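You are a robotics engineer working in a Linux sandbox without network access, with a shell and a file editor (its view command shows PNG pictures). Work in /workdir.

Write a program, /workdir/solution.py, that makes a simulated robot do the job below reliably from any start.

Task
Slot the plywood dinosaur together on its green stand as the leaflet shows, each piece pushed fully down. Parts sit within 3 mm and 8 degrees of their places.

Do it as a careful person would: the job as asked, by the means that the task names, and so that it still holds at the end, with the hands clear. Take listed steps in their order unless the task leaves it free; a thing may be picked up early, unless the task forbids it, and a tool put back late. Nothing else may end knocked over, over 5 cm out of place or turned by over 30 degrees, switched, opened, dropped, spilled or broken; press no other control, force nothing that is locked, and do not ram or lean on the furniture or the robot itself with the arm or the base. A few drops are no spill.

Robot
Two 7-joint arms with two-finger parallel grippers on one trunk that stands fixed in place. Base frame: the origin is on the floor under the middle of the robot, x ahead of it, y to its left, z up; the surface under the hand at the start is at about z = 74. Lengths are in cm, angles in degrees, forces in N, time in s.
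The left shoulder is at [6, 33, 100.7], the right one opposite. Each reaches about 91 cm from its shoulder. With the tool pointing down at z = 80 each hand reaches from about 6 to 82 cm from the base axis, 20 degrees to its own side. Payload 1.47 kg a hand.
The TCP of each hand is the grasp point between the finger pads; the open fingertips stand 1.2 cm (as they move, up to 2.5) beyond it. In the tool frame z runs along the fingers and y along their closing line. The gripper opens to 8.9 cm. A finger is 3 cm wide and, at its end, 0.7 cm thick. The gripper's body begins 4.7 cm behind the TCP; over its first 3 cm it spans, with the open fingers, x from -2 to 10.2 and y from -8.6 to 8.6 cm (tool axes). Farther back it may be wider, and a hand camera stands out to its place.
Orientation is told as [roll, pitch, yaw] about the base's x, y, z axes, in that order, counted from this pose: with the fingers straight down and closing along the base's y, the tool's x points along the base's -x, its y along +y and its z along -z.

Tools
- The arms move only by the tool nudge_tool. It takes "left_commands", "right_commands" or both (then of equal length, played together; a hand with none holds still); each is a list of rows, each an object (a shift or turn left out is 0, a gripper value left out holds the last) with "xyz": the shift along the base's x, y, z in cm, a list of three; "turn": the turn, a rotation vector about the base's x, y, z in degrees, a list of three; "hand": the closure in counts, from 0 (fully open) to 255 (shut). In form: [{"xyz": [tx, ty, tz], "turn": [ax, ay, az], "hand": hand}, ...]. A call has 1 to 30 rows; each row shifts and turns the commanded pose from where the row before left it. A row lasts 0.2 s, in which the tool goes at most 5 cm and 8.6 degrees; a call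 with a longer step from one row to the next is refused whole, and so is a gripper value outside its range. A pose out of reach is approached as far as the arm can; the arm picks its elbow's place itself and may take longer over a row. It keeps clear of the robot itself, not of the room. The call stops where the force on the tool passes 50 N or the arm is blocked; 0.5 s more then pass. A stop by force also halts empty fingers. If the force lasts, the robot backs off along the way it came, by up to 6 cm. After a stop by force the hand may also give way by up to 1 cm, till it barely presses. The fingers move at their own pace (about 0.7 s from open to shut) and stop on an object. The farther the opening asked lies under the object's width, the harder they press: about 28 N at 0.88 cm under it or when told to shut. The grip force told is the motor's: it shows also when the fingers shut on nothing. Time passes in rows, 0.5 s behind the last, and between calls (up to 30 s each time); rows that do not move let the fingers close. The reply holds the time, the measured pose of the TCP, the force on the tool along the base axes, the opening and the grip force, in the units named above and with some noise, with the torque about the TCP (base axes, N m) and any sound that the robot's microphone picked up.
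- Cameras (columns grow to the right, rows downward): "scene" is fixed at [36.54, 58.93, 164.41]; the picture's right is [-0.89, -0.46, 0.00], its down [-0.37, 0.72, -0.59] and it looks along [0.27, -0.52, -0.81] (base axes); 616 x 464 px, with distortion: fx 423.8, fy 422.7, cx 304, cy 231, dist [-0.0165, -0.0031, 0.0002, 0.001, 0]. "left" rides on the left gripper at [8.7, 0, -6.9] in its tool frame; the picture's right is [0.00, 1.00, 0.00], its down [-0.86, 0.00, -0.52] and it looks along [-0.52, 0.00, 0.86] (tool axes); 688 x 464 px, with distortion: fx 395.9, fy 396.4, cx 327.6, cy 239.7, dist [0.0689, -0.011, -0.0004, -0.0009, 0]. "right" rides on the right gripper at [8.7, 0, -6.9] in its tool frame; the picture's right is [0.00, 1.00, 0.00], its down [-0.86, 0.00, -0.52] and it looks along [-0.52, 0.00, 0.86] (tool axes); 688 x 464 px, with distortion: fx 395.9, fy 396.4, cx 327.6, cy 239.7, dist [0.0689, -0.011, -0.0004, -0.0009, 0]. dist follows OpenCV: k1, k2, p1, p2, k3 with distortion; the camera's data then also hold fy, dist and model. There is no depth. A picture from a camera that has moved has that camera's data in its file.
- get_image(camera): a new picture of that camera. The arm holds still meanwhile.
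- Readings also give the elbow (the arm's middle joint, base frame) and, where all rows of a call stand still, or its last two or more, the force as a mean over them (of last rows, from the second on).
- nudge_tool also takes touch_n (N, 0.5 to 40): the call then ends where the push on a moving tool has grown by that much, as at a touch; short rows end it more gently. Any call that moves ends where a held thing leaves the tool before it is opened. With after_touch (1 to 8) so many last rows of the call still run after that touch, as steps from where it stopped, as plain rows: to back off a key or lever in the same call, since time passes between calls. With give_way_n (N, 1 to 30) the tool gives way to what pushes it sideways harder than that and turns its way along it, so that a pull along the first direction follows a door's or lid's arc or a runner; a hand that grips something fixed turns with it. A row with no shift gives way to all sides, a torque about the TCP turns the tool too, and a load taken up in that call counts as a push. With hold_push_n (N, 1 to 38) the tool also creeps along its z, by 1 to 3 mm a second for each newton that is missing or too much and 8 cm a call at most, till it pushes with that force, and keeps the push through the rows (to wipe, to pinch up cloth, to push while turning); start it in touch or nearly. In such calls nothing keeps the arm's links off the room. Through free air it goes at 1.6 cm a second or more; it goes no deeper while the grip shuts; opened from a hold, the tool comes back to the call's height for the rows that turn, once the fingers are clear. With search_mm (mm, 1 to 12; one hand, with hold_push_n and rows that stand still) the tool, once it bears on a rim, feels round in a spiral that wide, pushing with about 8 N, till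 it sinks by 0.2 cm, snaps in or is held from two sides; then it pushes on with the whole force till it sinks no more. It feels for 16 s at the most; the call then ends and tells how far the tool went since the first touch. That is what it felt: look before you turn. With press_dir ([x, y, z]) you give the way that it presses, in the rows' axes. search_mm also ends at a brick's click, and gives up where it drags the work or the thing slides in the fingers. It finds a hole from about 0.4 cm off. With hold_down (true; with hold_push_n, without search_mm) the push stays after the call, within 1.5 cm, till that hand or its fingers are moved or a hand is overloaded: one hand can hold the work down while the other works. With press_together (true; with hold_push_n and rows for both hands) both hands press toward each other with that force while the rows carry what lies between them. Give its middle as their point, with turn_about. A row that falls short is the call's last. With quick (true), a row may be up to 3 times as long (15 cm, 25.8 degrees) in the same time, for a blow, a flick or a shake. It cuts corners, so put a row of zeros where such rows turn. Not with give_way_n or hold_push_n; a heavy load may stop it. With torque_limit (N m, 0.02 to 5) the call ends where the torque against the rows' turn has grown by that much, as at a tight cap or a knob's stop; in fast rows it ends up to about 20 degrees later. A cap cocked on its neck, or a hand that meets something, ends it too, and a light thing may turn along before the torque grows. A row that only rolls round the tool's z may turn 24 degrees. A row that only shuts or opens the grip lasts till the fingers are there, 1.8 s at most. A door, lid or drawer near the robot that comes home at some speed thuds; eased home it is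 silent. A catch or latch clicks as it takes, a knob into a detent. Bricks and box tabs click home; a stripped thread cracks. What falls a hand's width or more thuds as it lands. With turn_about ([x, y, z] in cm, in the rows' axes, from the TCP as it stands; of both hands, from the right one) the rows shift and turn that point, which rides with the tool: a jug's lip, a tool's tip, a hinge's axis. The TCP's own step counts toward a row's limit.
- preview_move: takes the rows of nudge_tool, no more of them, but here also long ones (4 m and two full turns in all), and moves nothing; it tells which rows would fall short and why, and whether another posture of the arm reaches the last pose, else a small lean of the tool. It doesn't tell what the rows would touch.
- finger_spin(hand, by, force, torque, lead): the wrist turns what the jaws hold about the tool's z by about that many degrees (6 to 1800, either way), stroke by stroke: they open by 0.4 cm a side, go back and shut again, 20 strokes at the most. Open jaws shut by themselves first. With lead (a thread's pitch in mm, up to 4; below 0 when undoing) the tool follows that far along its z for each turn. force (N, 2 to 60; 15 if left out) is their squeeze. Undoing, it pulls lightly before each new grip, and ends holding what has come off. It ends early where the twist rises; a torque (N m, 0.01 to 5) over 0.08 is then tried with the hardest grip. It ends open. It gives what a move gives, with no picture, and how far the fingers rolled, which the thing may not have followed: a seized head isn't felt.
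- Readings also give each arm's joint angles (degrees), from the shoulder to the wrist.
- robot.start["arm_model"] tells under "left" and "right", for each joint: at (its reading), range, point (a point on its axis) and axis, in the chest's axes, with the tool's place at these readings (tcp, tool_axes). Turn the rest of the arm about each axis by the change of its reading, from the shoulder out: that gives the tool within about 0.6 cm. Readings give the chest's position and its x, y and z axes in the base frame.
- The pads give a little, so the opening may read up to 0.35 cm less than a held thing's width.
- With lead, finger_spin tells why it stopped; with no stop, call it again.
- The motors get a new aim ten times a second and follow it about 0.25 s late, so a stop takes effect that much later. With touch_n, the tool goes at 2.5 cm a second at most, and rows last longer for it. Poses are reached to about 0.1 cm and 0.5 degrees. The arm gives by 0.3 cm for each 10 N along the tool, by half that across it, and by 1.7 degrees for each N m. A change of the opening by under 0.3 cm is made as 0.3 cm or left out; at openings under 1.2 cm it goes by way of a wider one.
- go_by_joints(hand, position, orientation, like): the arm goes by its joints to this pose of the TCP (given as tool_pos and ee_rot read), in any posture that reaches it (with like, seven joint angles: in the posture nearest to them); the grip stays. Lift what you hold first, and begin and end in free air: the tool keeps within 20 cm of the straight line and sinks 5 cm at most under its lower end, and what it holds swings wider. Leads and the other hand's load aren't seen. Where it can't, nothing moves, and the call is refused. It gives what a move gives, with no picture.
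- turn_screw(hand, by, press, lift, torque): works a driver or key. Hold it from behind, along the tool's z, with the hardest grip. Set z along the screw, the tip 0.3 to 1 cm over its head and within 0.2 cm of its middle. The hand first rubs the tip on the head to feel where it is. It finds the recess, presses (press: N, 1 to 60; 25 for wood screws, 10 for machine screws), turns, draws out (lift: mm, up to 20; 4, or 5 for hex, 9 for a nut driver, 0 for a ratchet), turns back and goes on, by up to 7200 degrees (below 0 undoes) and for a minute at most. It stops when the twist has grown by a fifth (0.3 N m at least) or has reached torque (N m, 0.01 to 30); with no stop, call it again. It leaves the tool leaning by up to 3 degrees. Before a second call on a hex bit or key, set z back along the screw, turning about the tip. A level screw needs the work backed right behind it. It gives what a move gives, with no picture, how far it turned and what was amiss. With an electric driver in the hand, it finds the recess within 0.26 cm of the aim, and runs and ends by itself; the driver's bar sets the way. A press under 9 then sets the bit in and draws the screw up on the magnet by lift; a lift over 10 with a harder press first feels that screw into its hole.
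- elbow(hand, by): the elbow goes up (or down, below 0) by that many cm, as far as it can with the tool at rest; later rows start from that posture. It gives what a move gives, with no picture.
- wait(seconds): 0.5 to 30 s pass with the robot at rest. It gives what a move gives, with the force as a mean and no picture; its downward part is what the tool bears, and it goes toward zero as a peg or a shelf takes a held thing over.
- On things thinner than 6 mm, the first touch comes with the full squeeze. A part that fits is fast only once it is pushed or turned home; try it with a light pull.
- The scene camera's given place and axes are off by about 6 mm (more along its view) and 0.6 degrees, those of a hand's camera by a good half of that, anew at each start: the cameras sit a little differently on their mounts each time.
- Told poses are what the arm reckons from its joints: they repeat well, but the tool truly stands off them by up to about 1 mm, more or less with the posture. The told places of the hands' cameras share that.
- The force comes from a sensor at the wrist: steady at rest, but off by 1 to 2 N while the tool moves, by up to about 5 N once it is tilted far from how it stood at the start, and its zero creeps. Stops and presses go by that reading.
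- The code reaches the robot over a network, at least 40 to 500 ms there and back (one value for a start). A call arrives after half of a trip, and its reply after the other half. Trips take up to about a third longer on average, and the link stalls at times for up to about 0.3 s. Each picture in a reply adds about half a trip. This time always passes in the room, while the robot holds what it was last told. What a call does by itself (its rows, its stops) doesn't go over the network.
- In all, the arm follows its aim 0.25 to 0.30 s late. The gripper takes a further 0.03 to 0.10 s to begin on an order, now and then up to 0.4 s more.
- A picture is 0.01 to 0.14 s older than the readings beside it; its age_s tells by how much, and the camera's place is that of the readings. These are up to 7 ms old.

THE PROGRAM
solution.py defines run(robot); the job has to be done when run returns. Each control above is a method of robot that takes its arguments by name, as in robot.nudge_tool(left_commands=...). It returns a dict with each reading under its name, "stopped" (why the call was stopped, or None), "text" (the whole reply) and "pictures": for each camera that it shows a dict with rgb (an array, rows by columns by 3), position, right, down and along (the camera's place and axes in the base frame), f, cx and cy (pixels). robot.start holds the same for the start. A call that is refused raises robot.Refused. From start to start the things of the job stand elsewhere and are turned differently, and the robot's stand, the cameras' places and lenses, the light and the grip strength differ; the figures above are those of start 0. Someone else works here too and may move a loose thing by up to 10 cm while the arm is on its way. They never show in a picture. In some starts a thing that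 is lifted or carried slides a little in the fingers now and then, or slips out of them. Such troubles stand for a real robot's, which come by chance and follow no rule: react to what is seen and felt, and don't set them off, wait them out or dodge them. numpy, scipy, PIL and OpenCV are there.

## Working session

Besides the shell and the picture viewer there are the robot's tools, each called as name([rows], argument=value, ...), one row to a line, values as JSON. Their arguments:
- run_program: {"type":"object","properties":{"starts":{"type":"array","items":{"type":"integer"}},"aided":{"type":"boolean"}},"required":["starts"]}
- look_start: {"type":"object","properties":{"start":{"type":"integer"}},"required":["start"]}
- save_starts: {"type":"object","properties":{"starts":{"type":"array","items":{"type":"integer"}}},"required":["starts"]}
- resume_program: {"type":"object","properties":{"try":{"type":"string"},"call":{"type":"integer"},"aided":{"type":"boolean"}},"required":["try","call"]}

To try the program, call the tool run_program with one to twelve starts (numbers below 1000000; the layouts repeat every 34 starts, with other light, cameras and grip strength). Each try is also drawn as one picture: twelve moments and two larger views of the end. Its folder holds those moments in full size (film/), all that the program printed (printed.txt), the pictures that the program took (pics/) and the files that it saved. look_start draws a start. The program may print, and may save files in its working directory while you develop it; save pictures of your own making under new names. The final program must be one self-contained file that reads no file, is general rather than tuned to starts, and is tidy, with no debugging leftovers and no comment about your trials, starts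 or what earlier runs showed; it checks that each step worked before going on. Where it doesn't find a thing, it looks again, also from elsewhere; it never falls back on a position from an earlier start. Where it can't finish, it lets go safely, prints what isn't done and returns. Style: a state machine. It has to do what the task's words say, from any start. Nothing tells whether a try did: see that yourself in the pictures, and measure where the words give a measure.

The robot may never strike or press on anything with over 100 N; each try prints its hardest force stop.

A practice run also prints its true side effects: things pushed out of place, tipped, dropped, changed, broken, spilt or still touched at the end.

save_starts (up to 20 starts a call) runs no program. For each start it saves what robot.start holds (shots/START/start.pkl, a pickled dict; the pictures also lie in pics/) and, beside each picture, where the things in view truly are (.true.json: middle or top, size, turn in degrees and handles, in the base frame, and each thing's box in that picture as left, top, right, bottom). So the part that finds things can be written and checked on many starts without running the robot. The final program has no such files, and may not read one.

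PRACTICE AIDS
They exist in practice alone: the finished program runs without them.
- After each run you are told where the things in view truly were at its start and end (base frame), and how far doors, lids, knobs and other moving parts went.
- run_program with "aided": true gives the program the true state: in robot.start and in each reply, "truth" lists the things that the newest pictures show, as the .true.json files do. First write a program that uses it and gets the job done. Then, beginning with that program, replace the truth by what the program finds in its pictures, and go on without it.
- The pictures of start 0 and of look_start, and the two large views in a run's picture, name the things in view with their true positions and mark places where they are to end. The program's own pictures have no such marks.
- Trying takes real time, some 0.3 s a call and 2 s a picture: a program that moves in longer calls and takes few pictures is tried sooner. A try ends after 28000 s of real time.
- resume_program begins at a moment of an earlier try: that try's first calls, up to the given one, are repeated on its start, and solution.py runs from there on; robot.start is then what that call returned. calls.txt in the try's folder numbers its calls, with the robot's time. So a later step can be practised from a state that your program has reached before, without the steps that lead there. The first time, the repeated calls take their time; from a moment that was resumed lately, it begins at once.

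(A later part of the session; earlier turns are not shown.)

```bash
cd /workdir && cat src/30_vision.py
```

```text
# ---------------------------------------------------------------- fitting shapes to pictures

class View:
    """A picture, its camera's place, and the bodies that may stand in front of the lens."""

    def __init__(self, picture, chain, white, blinds=()):
        self.chain, self.blinds = chain, list(blinds)
        self.focal = np.array([picture["f"], picture.get("fy", picture["f"])])
        self.centre = np.array([picture["cx"], picture["cy"]])
        self.lens = np.array(picture.get("dist", np.zeros(5)), float)
        self.rgb = cv2.GaussianBlur(np.asarray(picture["rgb"], np.float32) / np.float32(white), (0, 0), 0.7)
        self.size = np.array(self.rgb.shape[1::-1])
        self.hsv = cv2.cvtColor(self.rgb, cv2.COLOR_RGB2HSV)
        self.masks = {}

    @property
    def T(self):
        return chained(self.chain)

    def mask(self, colour):
        """How well each pixel has that colour, from 0 to 1."""
        if colour not in self.masks:
            hue, tolerance, least, most = COLOURS[colour]
            h, s, v = cv2.split(self.hsv)
            fits = np.clip(2 - np.abs(wrap(h - hue)) / tolerance, 0, 1)
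            fits *= np.clip(1 + np.minimum(s - least, most - s) / 0.12, 0, 1)
            self.masks[colour] = fits * np.clip(v / 10 - 1, 0, 1)
        return self.masks[colour]

    def project(self, points):
        """Pixels of points of the base frame; far outside the picture for those not in view."""
        local = apply(inverse(self.T), points)
        depth = np.maximum(local[..., 2], 0.5)
        x, y = local[..., 0] / depth, local[..., 1] / depth
        k1, k2, p1, p2, k3 = self.lens
        r2 = np.minimum(x * x + y * y, 2)
        gain = 1 + r2 * (k1 + r2 * (k2 + r2 * k3))
        bent = np.stack([x * gain + 2 * p1 * x * y + p2 * (r2 + 2 * x * x),
                         y * gain + 2 * p2 * x * y + p1 * (r2 + 2 * y * y)], -1)
        return np.where(((r2 < 2) & (depth > 0.5))[..., None], bent * self.focal + self.centre, -1000)

    def shows(self, pixels, border=0):
        return ((pixels >= border) & (pixels <= self.size - 1 - border)).all(-1)

    @staticmethod
    def sample(image, pixels):
        return cv2.remap(image, pixels.astype(np.float32), None, cv2.INTER_LINEAR, borderMode=cv2.BORDER_REPLICATE)

    def unhidden(self, points, bodies, margin=0.1):
        seen = np.ones(len(points), bool)
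        eye = self.T[:3, 3]
        for body in [*bodies, *self.blinds]:
            back = inverse(body.T)
            seen[seen] = ~body.shape.hides(apply(back, points[seen]), apply(back, eye), margin)
        return seen


class Edges:
    """The edges of one body that one view should show, and the picture's edges near them."""

    def __init__(self, view, body, others, reach):
        self.view, self.body = view, body
        shape, T = body.shape, body.T
        eye = apply(inverse(T), view.T[:3, 3])
        sight = eye - shape.points
        far = np.linalg.norm(sight, axis=1)
        sight /= far[:, None]
        facing_a, facing_b = np.sum(sight * shape.normals_a, 1), np.sum(sight * shape.normals_b, 1)
        outline = (facing_a > 0) != (facing_b > 0)
        rim_pixels = facing_b * (shape.high[2] - shape.low[2]) * view.focal[0] / far
        blurred = (shape.tangents[:, 2] == 0) & (rim_pixels > 0.7) & (rim_pixels < 2.5)
        crease = (facing_a > 0) & (rim_pixels > 2.5) & shape.sharp
        keep = np.flatnonzero((outline | crease) & ~blurred & (np.abs(np.sum(sight * shape.tangents, 1)) < 0.97))
        keep = keep[view.shows(view.project(apply(T, shape.points[keep])), 4)]
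        lifted = shape.points[keep] + 0.03 * (shape.normals_a[keep] + shape.normals_b[keep])
        keep = keep[~shape.hides(lifted, eye, -0.025)]
        keep = keep[view.unhidden(apply(T, shape.points[keep]), [b for b in others if b is not body])]
        self.points, self.outline = shape.points[keep], outline[keep]
        self.count = len(keep)
        if self.count:
            self.pixels = view.project(apply(T, self.points))
            along = view.project(apply(T, self.points + 0.01 * shape.tangents[keep])) - self.pixels
            along /= np.linalg.norm(along, axis=1, keepdims=True)
            self.across = along[:, ::-1] * (1, -1)
            inward = -0.01 * (shape.normals_a[keep] + shape.normals_b[keep])
            inward = view.project(apply(T, self.points + inward)) - self.pixels
            self.across[np.sum(inward * self.across, 1) > 0] *= -1
            self._find_steps(along, int(reach) + 4)

    def _find_steps(self, along, reach):
        """Steps of colour on a line across each edge point: where they lie and how likely they are."""
        offsets = np.arange(-reach, reach + 1)
        lines = self.pixels[:, None] + offsets[:, None] * self.across[:, None]
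        rgb = sum(self.view.sample(self.view.rgb, lines + k * along[:, None]) for k in (-1.5, 0, 1.5)) / 3
        slope = np.linalg.norm(rgb[:, 2:] - rgb[:, :-2], axis=2)
        before, here, after = slope[:, :-2], slope[:, 1:-1], slope[:, 2:]
        peak = (here >= before) & (here > after)
        self.steps = offsets[2:-2] + peak * 0.5 * (after - before) / np.maximum(2 * here - before - after, 1e-6)
        contrast = here / (rgb[:, 2:-2].mean(2) + 30)
        match = self.view.sample(self.view.mask(self.body.shape.colour), lines)
        inside, outside = match[:, :-4], match[:, 4:]
        suits = np.where(self.outline[:, None], (0.05 + 0.95 * inside) * (1 - 0.6 * outside),
                         0.05 + 0.6 * np.minimum(inside, outside))
        self.likely = peak * np.clip((contrast - 0.04) / 0.16, 0, 1) * suits

    def moved(self, points):
        return np.sum((self.view.project(points) - self.pixels) * self.across, 1)

    def errors(self, spread):
        """For each point, the pixels to the edge that it most likely belongs to, and a weight."""
        to_steps = self.steps - self.moved(apply(self.body.T, self.points))[:, None]
        votes = self.likely * np.exp(-0.5 * (to_steps / spread) ** 2)
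        total = votes.sum(1)
        return np.sum(votes * to_steps, 1) / (total + 1e-9), total / (total + 0.15)

    def jacobian(self, free):
        points = apply(self.body.T, self.points)
        moved = self.moved(points)
        slope = np.stack([(self.moved(points + 1e-3 * axis) - moved) * 1e3 for axis in np.eye(3)], 1)
        columns = np.zeros((self.count, len(free), 6))
        for chain, sign in ((self.body.chain, 1), (self.view.chain, -1)):
            T = np.eye(4)
            for link in chain:
                axes = (T @ link.base)[:3, :3]
                T = T @ link.T
                if link in free:
                    twist = np.hstack([slope @ axes, np.cross(points - T[:3, 3], slope) @ axes])
                    columns[:, free.index(link)] += sign * twist * link.sigma
        return columns.reshape(self.count, -1)


def edges_in(shots, reach):
    found = [Edges(view, body, [*bodies, *others], reach) for view, bodies, others in shots for body in bodies]
    return [edges for edges in found if edges.count]


def fit(shots, free, reaches=(8, 4, 2)):
    """Moves the free links till the bodies' edges lie on those in the pictures.

    Each shot is (view, bodies to fit, other bodies that may hide them).
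    """
    for reach in reaches:
        found = edges_in(shots, reach)
        for spread in np.array([0.6, 0.5, 0.4, 0.35]) * reach:
            spread = max(spread, 0.8)
            normal = np.eye(6 * len(free))
            pull = -np.concatenate([link.change for link in free])
            for edges in found:
                errors, weights = edges.errors(spread)
                jacobian = edges.jacobian(free)
                weighted = jacobian.T * (weights / (1 + spread ** 2))
                normal += weighted @ jacobian
                pull += weighted @ errors
            for link, step in zip(free, np.linalg.solve(normal, pull).reshape(-1, 6)):
                link.step(step)


def agreement(shots):
    """The share of the bodies' outlines that the pictures show where they should be."""
    weights = [edges.errors(1.0)[1][edges.outline] for edges in edges_in(shots, 2)]
    return sum(np.sum(w > 0.4) for w in weights) / (sum(len(w) for w in weights) + 5)
```

```bash
cd /workdir && cat src/40_arm.py src/50_scene.py
```

```text
# ---------------------------------------------------------------- the arms

DOWN = turn("y", 180)
TIP = 2.5
FULL_OPENING = 8.9
WRIST_BEHIND, WRIST_ASIDE, LONGEST_STRETCH = 24.7, 7.6, 63.3
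ROW_CM, ROW_DEGREES, ROWS_A_CALL = 4.0, 8.0, 30
FINEST_SHIFT, FINEST_TURN = 0.1, 0.5

# The hand: fingers as seen along the tool's x (from the pad's lower edge), the rest as seen along its y.
ALONG_X = pose(rot=[[0, 0, 1], [1, 0, 0], [0, 1, 0]])
FINGER = [Shape([[(0, 0), (0.72, 0), (0.72, -4), (0, -4)]], -1.6, 1.6, None),
          Shape([[(0.7, -1.3), (1.45, -1.3), (1.45, -4), (0.7, -4)]], -0.9, 0.9, None),
          Shape([[(0, -3.9), (1.7, -3.9), (3.5, -5.7), (4.4, -8), (4.4, -10), (0, -10)]], -1.9, 1.9, None, 0.5)]
PALM = [Shape([[(-2, -4.7), (2, -4.7), (4.5, -9), (4.5, -28), (-6.5, -28), (-6.5, -11), (-2, -7.7)]], -5, 5, None, 0.6),
        Shape([[(7, -7.5), (10.2, -5.6), (12, -8.7), (4, -17), (4, -12)]], -2, 2, None, 0.6)]


def finger_bodies(T, opening):
    tip = TIP - 5.5 + math.sqrt(5.5 ** 2 - (opening / 2 - 0.85) ** 2)
    return [Body(shape, Link(T @ turn("z", side) @ shift(0, opening / 2, tip) @ ALONG_X))
            for side in (0, 180) for shape in FINGER]


def hand_bodies(T, opening):
    return finger_bodies(T, opening) + [Body(shape, Link(T @ UPRIGHT)) for shape in PALM]


def clamped(T):
    """A piece's pose in the tool's frame once the pads have pressed it flat between them."""
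    normal = np.array([0, math.copysign(1, T[1, 2]), 0])
    across = T[:3, 0] * (1, 0, 1) / math.hypot(T[0, 0], T[2, 0])
    return pose(T[:3, 3] * (1, 0, 1), np.column_stack([across, np.cross(normal, across), normal]))


def camera_pose(picture):
    u, _, vt = np.linalg.svd(np.array([picture["right"], picture["down"], picture["along"]]).T)
    return pose(picture["position"], u @ vt)


def colour_cast(rgb):
    """The colour that the camera gives to grey, from the table and the other pale things."""
    pixels = np.asarray(rgb, float)[::4, ::4].reshape(-1, 3) + 1
    cast = np.ones(3)
    for most in (0.3, 0.15):
        even = pixels / cast
        pale = pixels[(even.min(1) > (1 - most) * even.max(1)) & (even.max(1) > np.percentile(even.max(1), 25))]
        if len(pale) > 200:
            cast = np.median(pale / pale.mean(1, keepdims=True), 0)
    return cast


class Trouble(Exception):
    """A step did not go as it should."""


class Arm:
    """One arm with its gripper and camera."""

    def __init__(self, robot, side):
        self.robot, self.side = robot, side
        self.sign = 1 if side == "left" else -1
        start = robot.start
        chest = pose(start["chest position"], np.array(start["chest axes"]).T)
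        self.shoulder = apply(chest, start["arm_model"][side]["point"][0])
        self.link = Link(np.eye(4))
        self._read(start)
        picture = start["pictures"][side]
        self.white = colour_cast(picture["rgb"])
        self.mounts = [inverse(self.T) @ camera_pose(picture)]
        self.mount = self.mounts[0]
        self.mount_error = Link(np.eye(4), (0.25,) * 6)

    @property
    def T(self):
        return self.link.T

    def _read(self, reply):
        def value(name):
            return reply[f"{self.side}_{name}"]
        attitude = Rotation.from_euler("xyz", value("ee_rot"), degrees=True).as_matrix()
        self.link.reset(pose(value("tool_pos"), attitude) @ DOWN, (0,) * 6)
        self.force, self.torque = np.array(value("wrist_force")), np.array(value("wrist_torque"))
        self.opening, self.joints, self.elbow = value("grip_width"), value("joint angles"), value("elbow")
        self.stopped = reply["stopped"]

    # Seeing

    def look(self):
        picture = self.robot.get_image(camera=self.side)["pictures"][self.side]
        camera = camera_pose(picture)
        self.mounts.append(inverse(self.T) @ camera)
        mounts = np.array(self.mounts)
        self.mount = pose(mounts[:, :3, 3].mean(0), Rotation.from_matrix(mounts[:, :3, :3]).mean().as_matrix())
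        self.link.reset(camera @ inverse(self.mount), (0,) * 6)
        return View(picture, (Link(camera, (0.06,) * 6), self.mount_error), self.white,
                    finger_bodies(self.T, self.opening))

    def sighting(self, point, distance, heading, tilt):
        """The tool pose at which the camera looks at the point. Tilt leans the tool away from the camera's side."""
        T = turn("z", heading) @ turn("y", tilt) @ DOWN
        return shift(*(point - apply(T @ self.mount, (0, 0, distance)))) @ T

    # Reaching

    def stretch(self, T):
        """From the shoulder to the wrist (cm), and how far the last joint is off its middle (degrees)."""
        to_wrist = (0, 0, -WRIST_BEHIND) - apply(inverse(T), self.shoulder)
        return math.hypot(math.hypot(*to_wrist[:2]) - WRIST_ASIDE, to_wrist[2]), bearing(to_wrist)

    def reaches(self, T, spare=0):
        length, roll = self.stretch(T)
        return 25 < length < LONGEST_STRETCH - spare and abs(roll) < 145

    def is_wound_up(self):
        return max(abs(angle) for angle in self.joints[0:5:2]) > 120 or abs(self.joints[6]) > 165

    def outline(self, T):
        """Points along the middle of the hand, its camera and the forearm, with the tool at T."""
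        hand = apply(T, [(0, 0, 0), (0, 0, -8), (9, 0, -8), (0, 0, -16), (0, 0, -WRIST_BEHIND)])
        return np.vstack([hand, np.linspace(hand[-1], self.shoulder + (0, 0, 29), 8)])

    def room(self, T, other):
        """How far this arm's middle line, with the tool at T, is from that of the other arm."""
        return np.linalg.norm(self.outline(T)[:, None] - other.outline(other.T), axis=-1).min()

    def way(self, start, target):
        """Poses on the straight way between two poses, turning the way round that the last joint allows."""
        def heading(T):
            about = bearing(apply(T, (0, 0, -WRIST_BEHIND)) - self.shoulder) + 180 + self.stretch(T)[1]
            level = T @ DOWN
            return about + wrap(bearing((level[0, 0] + level[1, 1], level[1, 0] - level[0, 1])) - about)
        first, last = heading(start), heading(target)
        lean, end = (turn("z", -first) @ start)[:3, :3], (turn("z", -last) @ target)[:3, :3]
        swing = rot_vector(end @ lean.T)
        count = 2 + int(max(gap(start, target)[0] / 2, abs(last - first) / 5, np.linalg.norm(swing) / 0.1))
        return [shift(*(start[:3, 3] + t * (target - start)[:3, 3])) @ turn("z", first + t * (last - first))
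                @ pose(rot=rot_matrix(t * swing) @ lean) for t in np.linspace(0, 1, count)]

    # Moving

    def nudge(self, rows, **options):
        self._read(self.robot.nudge_tool(**{f"{self.side}_commands": rows}, **options))
        return not self.stopped

    def _rows(self, poses, step, step_degrees):
        poses = [self.T, *poses]
        gaps = np.array([gap(a, b) for a, b in zip(poses, poses[1:])]) / (step, step_degrees)
        marks = np.append(0, np.cumsum(gaps.max(1) + 1e-6))
        stops = np.linspace(0, marks[-1], math.ceil(marks[-1]) + 1)
        places = np.stack([np.interp(stops, marks, [T[axis, 3] for T in poses]) for axis in range(3)], 1)
        attitudes = Slerp(marks, Rotation.from_matrix([T[:3, :3] for T in poses]))(stops)
        turns = (attitudes[1:] * attitudes[:-1].inv()).as_rotvec(degrees=True)
        return [{"xyz": xyz.tolist(), "turn": by.tolist()} for xyz, by in zip(np.diff(places, axis=0), turns)]

    def can_follow(self, poses):
        rows = self._rows(poses, 2 * ROW_CM, 2 * ROW_DEGREES)[:ROWS_A_CALL]
        return "fall short" not in self.robot.preview_move(**{f"{self.side}_commands": rows})["text"]

    def move(self, *poses, step=ROW_CM, **options):
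        """Goes through the poses; False where a call was stopped."""
        rows = self._rows(poses, step, ROW_DEGREES)
        return all(self.nudge(rows[i:i + ROWS_A_CALL], **options) for i in range(0, len(rows), ROWS_A_CALL))

    def move_by_joints(self, T):
        """Goes to the pose with the elbow up and no joint wound up; False where it can't."""
        length, roll = self.stretch(T)
        like = [-self.sign * bearing(apply(T, (0, 0, -WRIST_BEHIND)) - self.shoulder), 2 * length - 90, 0,
                215 - 2.4 * length, 0, 70, self.sign * roll]
        attitude = Rotation.from_matrix((T @ DOWN)[:3, :3]).as_euler("xyz", degrees=True)
        try:
            self._read(self.robot.go_by_joints(hand=self.side, position=T[:3, 3].tolist(),
                                               orientation=attitude.tolist(), like=like))
        except self.robot.Refused:
            return False
        return not self.stopped

    def settle(self, target, point):
        """Takes out what is left of the error in the pose, most exactly for a point of the tool's frame."""
        for turning in (True, True, False, False, False):
            by = np.degrees(rot_vector(target[:3, :3] @ self.T[:3, :3].T))
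            by *= turning * (np.abs(by) > 0.6 * FINEST_TURN)
            off = (target - self.T)[:3, 3] if by.any() else apply(target, point) - apply(self.T, point)
            off *= np.abs(off) > np.array([0.55, 0.55, 1.5]) * FINEST_SHIFT
            if by.any() or off.any():
                self.nudge([{"xyz": np.clip(off, -1, 1).tolist(), "turn": np.clip(by, -3, 3).tolist()}])

    def rise(self, by, **options):
        return self.move(shift(z=by) @ self.T, **options)

    def set_opening(self, opening):
        if abs(opening - self.opening) > 0.2:
            self.nudge([{"hand": round(float(np.interp(opening, (0, 0.4, 1.6, FULL_OPENING), (255, 240, 209, 0))))}])


# ---------------------------------------------------------------- what is where

TABLE_Z = 74.0
MAP_CELL = 0.5
MAP_X, MAP_Y = np.arange(15, 105, MAP_CELL), np.arange(-70, 105, MAP_CELL)

# How far a piece may be off its nominal pose: along and about its own x, y and z.
IN_GROOVE = (0.4, 0.02, 0.05, 1.0, 0.3, 0.05)
IN_HAND = (0.3, 0.3, 0.03, 0.3, 0.3, 3.0)
IN_PLACE = (0.03, 0.05, 0.03, 0.3, 0.2, 0.2)
AGREES = 0.45


class TableMap:
    """The views' colours, laid onto a level plane."""

    def __init__(self, views, z):
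        points = np.stack(np.broadcast_arrays(MAP_X[None], MAP_Y[:, None], z), -1)
        self.views = [(view, view.project(points)) for view in views]
        self.seen = []
        for view, pixels in self.views:
            seen = view.shows(pixels)
            seen[seen] = view.unhidden(points[seen], [], 0.3)
            steepness = (view.T[2, 3] - z) / np.linalg.norm(view.T[:3, 3] - points, axis=-1)
            self.seen.append(seen * steepness ** 6)

    def share(self, colours):
        """For each cell, how surely it has one of the colours and how surely it has none."""
        total = sum(seen * view.sample(np.max([view.mask(colour) for colour in colours], 0), pixels)
                    for (view, pixels), seen in zip(self.views, self.seen))
        weight = sum(self.seen)
        return np.float32(total / (weight + 0.01)), np.float32((weight - total) / (weight + 0.01))

    def matches(self, colours, distance, radius, yaws, count):
        """Where an outline (given by its distance function) is best filled by the colours and not overrun."""
        has, lacks = self.share(colours)
        steps = np.arange(-round(radius / MAP_CELL), round(radius / MAP_CELL) + 1) * MAP_CELL
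        around = np.stack(np.broadcast_arrays(steps[None], steps[:, None], 0.0), -1)
        scores = []
        for yaw in yaws:
            outside = distance(apply(turn("z", -yaw), around))
            inner, ring = outside < -0.1, (outside > 0.4) & (outside < 2.5)
            scores.append(sum(cv2.filter2D(image, -1, np.float32(area / area.sum()), borderType=cv2.BORDER_CONSTANT)
                              for image, area in ((has, inner), (lacks, ring))) - 1)
        best, which = np.max(scores, 0), np.argmax(scores, 0)
        for _ in range(count):
            row, column = np.unravel_index(best.argmax(), best.shape)
            if best[row, column] > 0.3:
                yield MAP_X[column], MAP_Y[row], yaws[which[row, column]]
            cv2.circle(best, (int(column), int(row)), round(2.5 / MAP_CELL), -1, -1)


class Scene:
    """The bases and the pieces, kept up to date from pictures."""

    def __init__(self):
        self.bases, self.pieces = make_bases(), make_pieces()
        self.stand = self.bases[0]
        self.backbone = next(piece for piece in self.pieces if piece.name == "backbone")

    def bodies(self, without=()):
        known = [base for base in self.bases if base.found] + [piece for piece in self.pieces if piece.holder]
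        return [body for body in known if body not in without]

    def group(self, base):
        return [base] + [piece for piece in self.pieces if piece.holder is base]

    def as_mounted(self, piece):
        return Body(piece.shape, self.stand.link, Link(piece.goal))

    def shots(self, views, bodies):
        return [(view, bodies, self.bodies(without=bodies)) for view in views]

    def agreement(self, views, *bodies):
        return agreement(self.shots(views, bodies))

    def refit(self, views, base, held=None):
        """Fits a base, its pieces and a held piece anew, as the first view's hand reckons places.
        Tells how well the base and its pieces agree with the views."""
        x, y, yaw = base.place
        base.put(x, y, TABLE_Z, yaw, doubt=0.5)
        bodies = self.group(base) + [held] * bool(held)
        cameras = [view.chain[0] for view in views[1:]]
        fit(self.shots(views, bodies), cameras + [body.link for body in (base, held) if body], (10, 6, 3))
        fit(self.shots(views, bodies), cameras + [body.link for body in bodies], (3, 2))
        return self.agreement(views, *self.group(base))

    def find_base(self, views, base):
        """Searches the whole table for a base, with the pieces that it is known to hold."""
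        length, width, height = base.size
        colours = set(COLOURS) - {"grey", "white", "stand", "green"} if base.name == "block" else [base.shape.colour]
        twins = [other for other in self.bases if other is not base and other.found and other.name == base.name]
        before, tried = base.place, []
        for x, y, yaw in TableMap(views, TABLE_Z + height).matches(
                colours, lambda p: (np.abs(p[..., :2]) - (length / 2, width / 2)).max(-1),
                math.hypot(length, width) / 2 + 3, np.arange(0, 180, 3), 8):
            if any(math.dist((x, y), twin.place[:2]) < width - 2 for twin in twins):
                continue
            nearest = [min(views, key=lambda view: np.abs(view.project((x, y, TABLE_Z)) / view.size - 0.5).max())]
            for end in (0, 180):
                base.put(x, y, TABLE_Z, yaw + end, doubt=1)
                fit(self.shots(nearest, self.group(base)), [base.link], (10, 6, 3, 2))
                if base is not self.stand or self.head_mark_lead(views) > 0:
                    tried.append((self.agreement(nearest, *self.group(base)), base.place))
        score, (x, y, yaw) = max(tried + [(AGREES, before)])
        base.put(x, y, TABLE_Z, yaw, doubt=0.5)
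        base.found = base.found or score > AGREES
        return score > AGREES

    def head_mark_lead(self, views):
        """How much more white print the stand shows at its head end than at its tail end."""
        patch = np.stack(np.broadcast_arrays(np.arange(8.5, 15, 0.1)[None], np.arange(-1.5, 1.5, 0.1)[:, None], 2.6), -1)
        print_at = {0: [0], 180: [0]}
        for view, end in itertools.product(views, print_at):
            points = apply(self.stand.T @ turn("z", end), patch).reshape(-1, 3)
            pixels = view.project(points)
            seen = view.shows(pixels) & view.unhidden(points, self.bodies(without=[self.stand]), 0.3)
            if seen.mean() > 0.3:
                print_at[end].append(1 - view.sample(view.mask("stand"), pixels[None, seen]).mean())
        return max(print_at[180]) - max(print_at[0])

    def find_stored(self, views, piece):
        """Finds in which groove the piece stands."""
        options = []
        for base in self.bases:
            if piece is not self.backbone or base.name == "batten":
                for groove, way in itertools.product(self.free_grooves(base), piece.faces):
                    piece.attach(base, groove @ way @ shift(-piece.shape.middle[0]), IN_GROOVE)
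                    fit(self.shots(views, [piece]), [piece.link], (5, 2))
                    options.append((self.agreement(views, piece), base, piece.link.T))
        score, base, T = max(options, key=lambda option: option[0], default=(0, None, None))
        piece.holder = None
        if score > AGREES:
            piece.attach(base, T, IN_GROOVE)
        return options

    def free_grooves(self, base):
        return [groove for groove in base.grooves
                if all(abs((inverse(groove) @ piece.link.T)[2, 3]) > 1 for piece in self.group(base)[1:])]
```

```bash
cd /workdir && cat src/60_plan.py src/70_job.py
```

```text
# ---------------------------------------------------------------- planning

APPROACH_OPENING, RELEASE_OPENING = 1.6, 1.25
HEADROOM, SAG = 2.0, 6.0
HAND_CLOUD = np.vstack([apply(body.T, body.shape.points[::4]) for body in hand_bodies(np.eye(4), APPROACH_OPENING)])

# The grip is the tool's pose in the piece's frame, the seat is the piece's pose in the holder's frame.
Plan = namedtuple("Plan", "cost piece arm grip holder seat")


def clearance(these, those):
    """About the least distance between two sets of bodies, up to Shape.BORDER."""
    least = Shape.BORDER
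    for a, b in itertools.product(these, those):
        a_in_b = inverse(b.T) @ a.T
        if math.dist(apply(a_in_b, a.shape.middle), b.shape.middle) < a.shape.radius + b.shape.radius + least:
            least = min(least, b.shape.distance(apply(a_in_b, a.shape.points)).min(),
                        a.shape.distance(apply(inverse(a_in_b), b.shape.points)).min())
    return least


def raised(bodies, heights):
    return [Body(body.shape, Link(shift(z=z) @ body.T)) for body in bodies for z in heights]


def top_grips(piece):
    """Ways to hold an upright piece from above, each with its cost."""
    asides = (0, -2.8, 2.8) if piece.name == "backbone" else (0,)
    for way, tilt, less, aside in itertools.product((np.eye(4), FLIP), range(-20, 51, 5), (0, 0.3, 0.6, 0.8, 1), asides):
        cost = (abs(tilt - 10) / 15) ** 2 + 3 * less + abs(aside) / 2
        pinch = shift(aside, piece.shape.high[1] - piece.bite + less + 1)
        yield cost, pinch @ way @ turn("z", tilt) @ UPRIGHT @ shift(z=1 - TIP)


class Planner:
    """Finds grips and ways for one piece, or for an empty hand, among all the other things."""

    def __init__(self, scene, arms, piece=None):
        self.scene, self.arms, self.piece = scene, arms, piece
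        self.obstacles = scene.bodies(without=[piece])
        heights = np.full((len(MAP_Y), len(MAP_X)), TABLE_Z + scene.stand.size[2], np.float32)
        for body in self.obstacles:
            points = apply(body.T, body.shape.points)
            np.maximum.at(heights, self._cells(points), points[:, 2])
        self.heights = cv2.dilate(heights, np.ones((2 * round(HEADROOM / MAP_CELL) + 1,) * 2))
        self.top = TABLE_Z + max(other.goal[2, 3] + other.shape.high[1] for other in scene.pieces)

    @staticmethod
    def _cells(points):
        return tuple(np.clip(np.rint((points[:, axis] - marks[0]) / MAP_CELL).astype(int), 0, len(marks) - 1)
                     for axis, marks in ((1, MAP_Y), (0, MAP_X)))

    def _cloud(self, grip):
        if grip is None:
            return HAND_CLOUD
        return np.vstack([HAND_CLOUD, apply(inverse(grip), self.piece.shape.points[::3])])

    def route(self, arm, start, target, grip=None):
        """Poses from over the start to over the target: higher than the tallest thing where the arm
        reaches that, and always clear of what stands below. None if there is no such way."""
        cloud, poses = self._cloud(grip), []
        for T in arm.way(start, target):
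            points = apply(T, cloud)
            need = max(0, (self.heights[self._cells(points)] - points[:, 2]).max() + HEADROOM / 2)
            wish = max(need, self.top + HEADROOM - points[:, 2].min())
            reached = next(filter(arm.reaches, (shift(z=z) @ T for z in np.linspace(wish, need, 8))), None)
            if reached is None:
                return None
            poses.append(reached)
        return poses

    def aloft(self, arm, T, grip=None):
        """The pose nearest to T that is high enough to begin or end a move by joints."""
        T = shift(z=max(0, self.heights.max() + SAG - apply(T, self._cloud(grip))[:, 2].min())) @ T
        inward = (arm.shoulder - T[:3, 3]) * (1, 1, 0)
        while arm.stretch(T)[0] > LONGEST_STRETCH - 1:
            T = shift(*(inward / 100)) @ T
        return T

    def is_free(self, T, grip, opening, obstacles):
        """Whether the hand can come down to, and leave, the piece at the pose T."""
        return clearance(raised(hand_bodies(T @ grip, opening), (0, 1.5, 3.5)), obstacles) > 0.2

    def transfer(self, source, holder, seat, also_clear_of=()):
        """The best way to bring the piece from the pose `source` to its seat in one go."""
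        options = [Plan(cost, self.piece, arm, grip, holder, seat @ way) for cost, grip in top_grips(self.piece)
                   for arm in self.arms if arm.reaches(source @ grip) for way in self.piece.turns
                   if arm.reaches(holder.link.T @ seat @ way @ grip)]
        options = [plan._replace(cost=plan.cost + self._strain(plan, source)) for plan in options]
        for plan in sorted(options, key=lambda plan: plan.cost):
            goal = holder.link.T @ plan.seat
            if (self.route(plan.arm, source @ plan.grip, goal @ plan.grip, plan.grip)
                    and self.is_free(goal, plan.grip, RELEASE_OPENING, [*self.obstacles, *also_clear_of])
                    and self.is_free(source, plan.grip, APPROACH_OPENING, self.obstacles)):
                return plan
        return None

    @staticmethod
    def _strain(plan, source):
        ends = [plan.arm.stretch(T @ plan.grip) for T in (source, plan.holder.link.T @ plan.seat)]
        return sum((max(0, length - 56) / 6) ** 2 + (roll / 120) ** 2 for length, roll in ends)

    def direct(self, source):
        return self.transfer(source, self.scene.stand, self.piece.goal)

    def relay(self):
        """A way to stand the piece in another groove, from which it can go onto the dinosaur."""
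        backbone = [self.scene.as_mounted(self.scene.backbone)]
        options = []
        for base in self.scene.bases:
            offsets = np.arange(-14, 15, 7) if base.name == "batten" else [0]
            for groove, offset in itertools.product(self.scene.free_grooves(base), offsets):
                T = base.link.T @ groove @ shift(offset)
                if clearance(raised([Body(self.piece.shape, Link(T))], (0, 4, 8)), backbone) > 2:
                    first = self.transfer(self.piece.T, base, groove @ shift(offset), backbone)
                    second = first and self.direct(T)
                    if second:
                        options.append(first._replace(cost=first.cost + second.cost))
        return min(options, key=lambda plan: plan.cost, default=None)

    def in_the_way(self):
        """Waiting pieces that could not be lifted out once this piece is mounted."""
        mounted = [self.scene.as_mounted(self.piece)]
        for other in self.scene.pieces:
            if other is not self.piece and other.holder is not self.scene.stand:
                grip = min(top_grips(other), key=lambda option: option[0])[1]
                if clearance(raised([other], (0, 4, 8)) + finger_bodies(other.T @ grip, APPROACH_OPENING), mounted) < 0.8:
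                    yield other


# ---------------------------------------------------------------- the job

HOVER = 1.0


class Job:
    """The state machine. Each state does one step, checks it, and returns the next state."""

    def __init__(self, robot):
        self.arms = [Arm(robot, "left"), Arm(robot, "right")]
        self.scene = Scene()
        self.plan = None
        self.troubles = Counter()

    def run(self):
        state = self.get_ready
        while state:
            try:
                state = state()
            except Trouble as trouble:
                state = self.recover(trouble)

    # States

    def get_ready(self):
        for arm in self.arms:
            arm.rise(max(0.5, self.resting(arm)[2, 3] - arm.T[2, 3]))
            self.rest(arm)
        return self.survey

    def survey(self):
        views = []
        for x, y in ((60, -20), (45, -5), (42, 25), (60, 20), (60, 52)):
            arm = self.nearer_arm((x, y))
            self.rest(self.other(arm))
            views += self.look_from(arm, arm.sighting(np.array([x, y, TABLE_Z]), 50, 180, 25))
        for base in self.scene.bases:
            if not self.scene.find_base(views, base):
                raise Trouble(f"the {base.name} was not found")
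        return self.calibrate

    def calibrate(self):
        scene = self.scene
        views = {base: self.look_around(self.nearer_arm(base.place), base)
                 for base in sorted(scene.bases, key=lambda base: -base.place[1])}
        every = sum(views.values(), [])
        cameras = [arm.mount_error for arm in self.arms] + [view.chain[0] for view in every]
        fit([(view, [base], []) for base in views for view in views[base]],
            cameras + [base.link for base in scene.bases], (8, 5, 3))
        for piece in sorted(scene.pieces, key=lambda piece: -piece.shape.radius):
            scene.find_stored(every, piece)
        fit(scene.shots(every, scene.bodies()), cameras + [body.link for body in scene.bodies()], (3, 2))
        for piece in scene.pieces:
            if not piece.holder:
                raise Trouble(f"the {piece.name} was not found")
        return self.choose

    def choose(self):
        piece = next((piece for piece in self.scene.pieces if piece.holder is not self.scene.stand), None)
        if piece is None:
            return self.finish
        planner = Planner(self.scene, self.arms, piece)
        clearing = (Planner(self.scene, self.arms, other).relay() for other in planner.in_the_way())
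        self.plan = next(filter(None, clearing), None) or planner.direct(piece.T) or planner.relay()
        if not self.plan:
            raise Trouble(f"no hand can fetch the {piece.name}")
        return self.pick

    def pick(self):
        _, piece, arm, grip, _, _ = self.plan
        self.rest(self.other(arm))
        self.travel(arm, piece.T @ grip)
        arm.set_opening(APPROACH_OPENING)
        if self.scene.refit([arm.look()], piece.holder) < AGREES:
            raise Trouble(f"the {piece.name} is no longer where it was")
        target = upright(piece.T) @ grip
        arm.move(shift(z=arm.T[2, 3] - target[2, 3]) @ target)
        if not arm.move(target, touch_n=6):
            raise Trouble(f"the hand met something above the {piece.name}")
        arm.settle(target, (0, 0, 0))
        held = inverse(arm.T) @ upright(piece.T)
        arm.set_opening(0)
        if abs(arm.opening - PLY) > 0.25:
            raise Trouble(f"the fingers missed the {piece.name}")
        piece.attach(arm, clamped(held), IN_HAND)
        arm.rise(2, step=0.5)
        return self.carry

    def carry(self):
        _, piece, arm, _, holder, _ = self.plan
        self.travel(arm, self.aim())
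        if self.scene.refit([arm.look()], holder) < AGREES:
            raise Trouble(f"the {holder.name} is no longer where it was")
        return self.align

    def align(self):
        _, piece, arm, _, holder, seat = self.plan
        hover = shift(z=self.stroke() + HOVER)
        watcher = self.watch(apply(hover @ holder.link.T @ seat, (0, 2, 0)))
        target = hover @ self.aim()
        arm.move(shift(z=arm.T[2, 3] - target[2, 3]) @ target)
        if not arm.move(target, touch_n=6):
            raise Trouble(f"the {piece.name} met something above its place")
        views = [arm.look(), watcher.look()]
        self.scene.refit(views, holder, held=piece)
        return self.insert

    def insert(self):
        _, piece, arm, _, holder, seat = self.plan
        target = self.aim()
        entry = shift(z=self.stroke() + HOVER / 2) @ target
        arm.move(entry)
        arm.settle(entry, apply(piece.link.T, (0, 1, 0)))
        arm.rise(-self.stroke() - HOVER - 0.5, step=0.3, touch_n=5)
        self.short = arm.T[2, 3] - target[2, 3]
        if 0.3 < self.short < self.stroke() - 0.8:
            print("jam", piece.name, self.short)
            arm.rise(-self.short - 1, step=0.3, touch_n=12)
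            self.short = arm.T[2, 3] - target[2, 3]
        if self.short > 0.3:
            self.troubles[piece] += 1
            if self.troubles[piece] > 3:
                raise Trouble(f"the {piece.name} does not go in")
            arm.rise(entry[2, 3] - arm.T[2, 3], step=1)
            return self.align
        return self.release

    def release(self):
        _, piece, arm, _, holder, seat = self.plan
        arm.set_opening(RELEASE_OPENING)
        piece.attach(holder, seat, IN_PLACE if holder is self.scene.stand else IN_GROOVE)
        arm.rise(piece.bite + 3, step=1)
        self.scene.refit([arm.look(), self.other(arm).look()], holder)
        return self.choose

    def finish(self):
        stand = self.scene.stand
        for arm in self.arms:
            self.rest(arm)
        point, views = apply(stand.T, (0, 0, 10)), []
        for arm in self.arms:
            heading = bearing(point - arm.shoulder) + 180 - 20 * arm.sign
            views += self.look_from(arm, arm.sighting(point, 40, heading, 70))
        self.scene.refit(views, stand)

    def recover(self, trouble):
        print(trouble)

    # Helpers

    def other(self, arm):
        return self.arms[arm is self.arms[0]]

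    def nearer_arm(self, place):
        return min(self.arms, key=lambda arm: math.dist(arm.shoulder[:2], place[:2]))

    @staticmethod
    def resting(arm):
        return shift(arm.shoulder[0] + 42, arm.shoulder[1] + 22 * arm.sign, TABLE_Z + 36) @ turn("z", 180) @ DOWN

    def held_by(self, arm):
        return next((piece for piece in self.scene.pieces if piece.holder is arm), None)

    def aim(self):
        """The tool's pose at which the held piece is in its seat."""
        _, piece, _, _, holder, seat = self.plan
        return holder.link.T @ seat @ inverse(piece.link.T)

    def stroke(self):
        return self.plan.piece.stroke if self.plan.holder is self.scene.stand else 1.4

    def travel(self, arm, target):
        """Goes over everything to a pose straight above the target."""
        planner, grip = self.planner_for(arm)
        above, route = planner.route(arm, target, target, grip), planner.route(arm, arm.T, target, grip)
        if not above:
            raise Trouble(f"the {arm.side} hand does not reach its aim")
        if route and arm.joints[5] > 25:
            self.follow(arm, route[:1], step=2)
            if arm.can_follow(route):
                self.follow(arm, route)
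        if (max(gap(arm.T, above[-1])) > 1.5 or arm.is_wound_up()) and not self.swing(arm, above[-1]):
            raise Trouble(f"the {arm.side} hand did not get to its aim")

    def planner_for(self, arm):
        load = self.held_by(arm)
        return Planner(self.scene, self.arms, load), load and inverse(load.link.T)

    @staticmethod
    def follow(arm, poses, **options):
        if max(gap(arm.T, poses[-1])) > 0.6 and not arm.move(*poses, **options):
            raise Trouble(f"the {arm.side} hand was stopped on its way: {arm.stopped}")

    def swing(self, arm, target):
        """Goes to a target in free air by the joints, high over everything; False where it can't."""
        planner, grip = self.planner_for(arm)
        start, end = planner.aloft(arm, arm.T, grip), planner.aloft(arm, target, grip)
        self.follow(arm, planner.route(arm, arm.T, start, grip) or [start])
        if not arm.move_by_joints(end):
            return False
        self.follow(arm, planner.route(arm, end, target, grip) or [target])
        return True

    def rest(self, arm):
        if gap(arm.T, self.resting(arm))[0] > 2 and not self.swing(arm, self.resting(arm)):
            self.travel(arm, self.resting(arm))

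    def look_from(self, arm, target):
        """The view from a pose in free air, in a list that is empty if the hand doesn't get there."""
        if not self.held_by(arm):
            arm.set_opening(FULL_OPENING)
        return [arm.look()] if arm.reaches(target, spare=1) and self.swing(arm, target) else []

    def look_around(self, arm, base):
        self.rest(self.other(arm))
        point, views = apply(base.link.T, (0, 0, 4)), []
        ahead = bearing(point - arm.shoulder) + 180
        for choices in (((90, 0), (ahead + 45, 60)), ((ahead, 30),), ((ahead, 0), (ahead, 60)), ((270, 0), (ahead - 45, 60))):
            sights = (self.look_from(arm, arm.sighting(point, 36, heading, tilt)) for heading, tilt in choices)
            views += next(filter(None, sights), [])
        return views

    def watch(self, point):
        """Brings the free hand's camera to where it sees the face of the held piece."""
        _, _, arm, _, holder, seat = self.plan
        watcher = self.other(arm)
        ahead = bearing(point - watcher.shoulder)
        normal = bearing((holder.link.T @ seat)[:, 2])
        options = []
        for swing, tilt, distance in itertools.product(range(-40, 41, 10), (65, 75), (30, 36, 42, 50, 60)):
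            target = watcher.sighting(point, distance, ahead + swing + 180, tilt)
            askew = abs(wrap(2 * (ahead + swing - normal))) / 2
            if watcher.reaches(target, spare=5) and watcher.room(target, arm) > 18:
                options.append(((askew / 30) ** 2 + (swing / 40) ** 2 + distance / 10 - tilt / 20, target))
        watcher.set_opening(FULL_OPENING)
        for _, target in sorted(options, key=lambda option: option[0])[:12:2]:
            if gap(watcher.T, target)[0] < 3 or self.swing(watcher, target):
                break
        return watcher


def run(robot):
    Job(robot).run()
```

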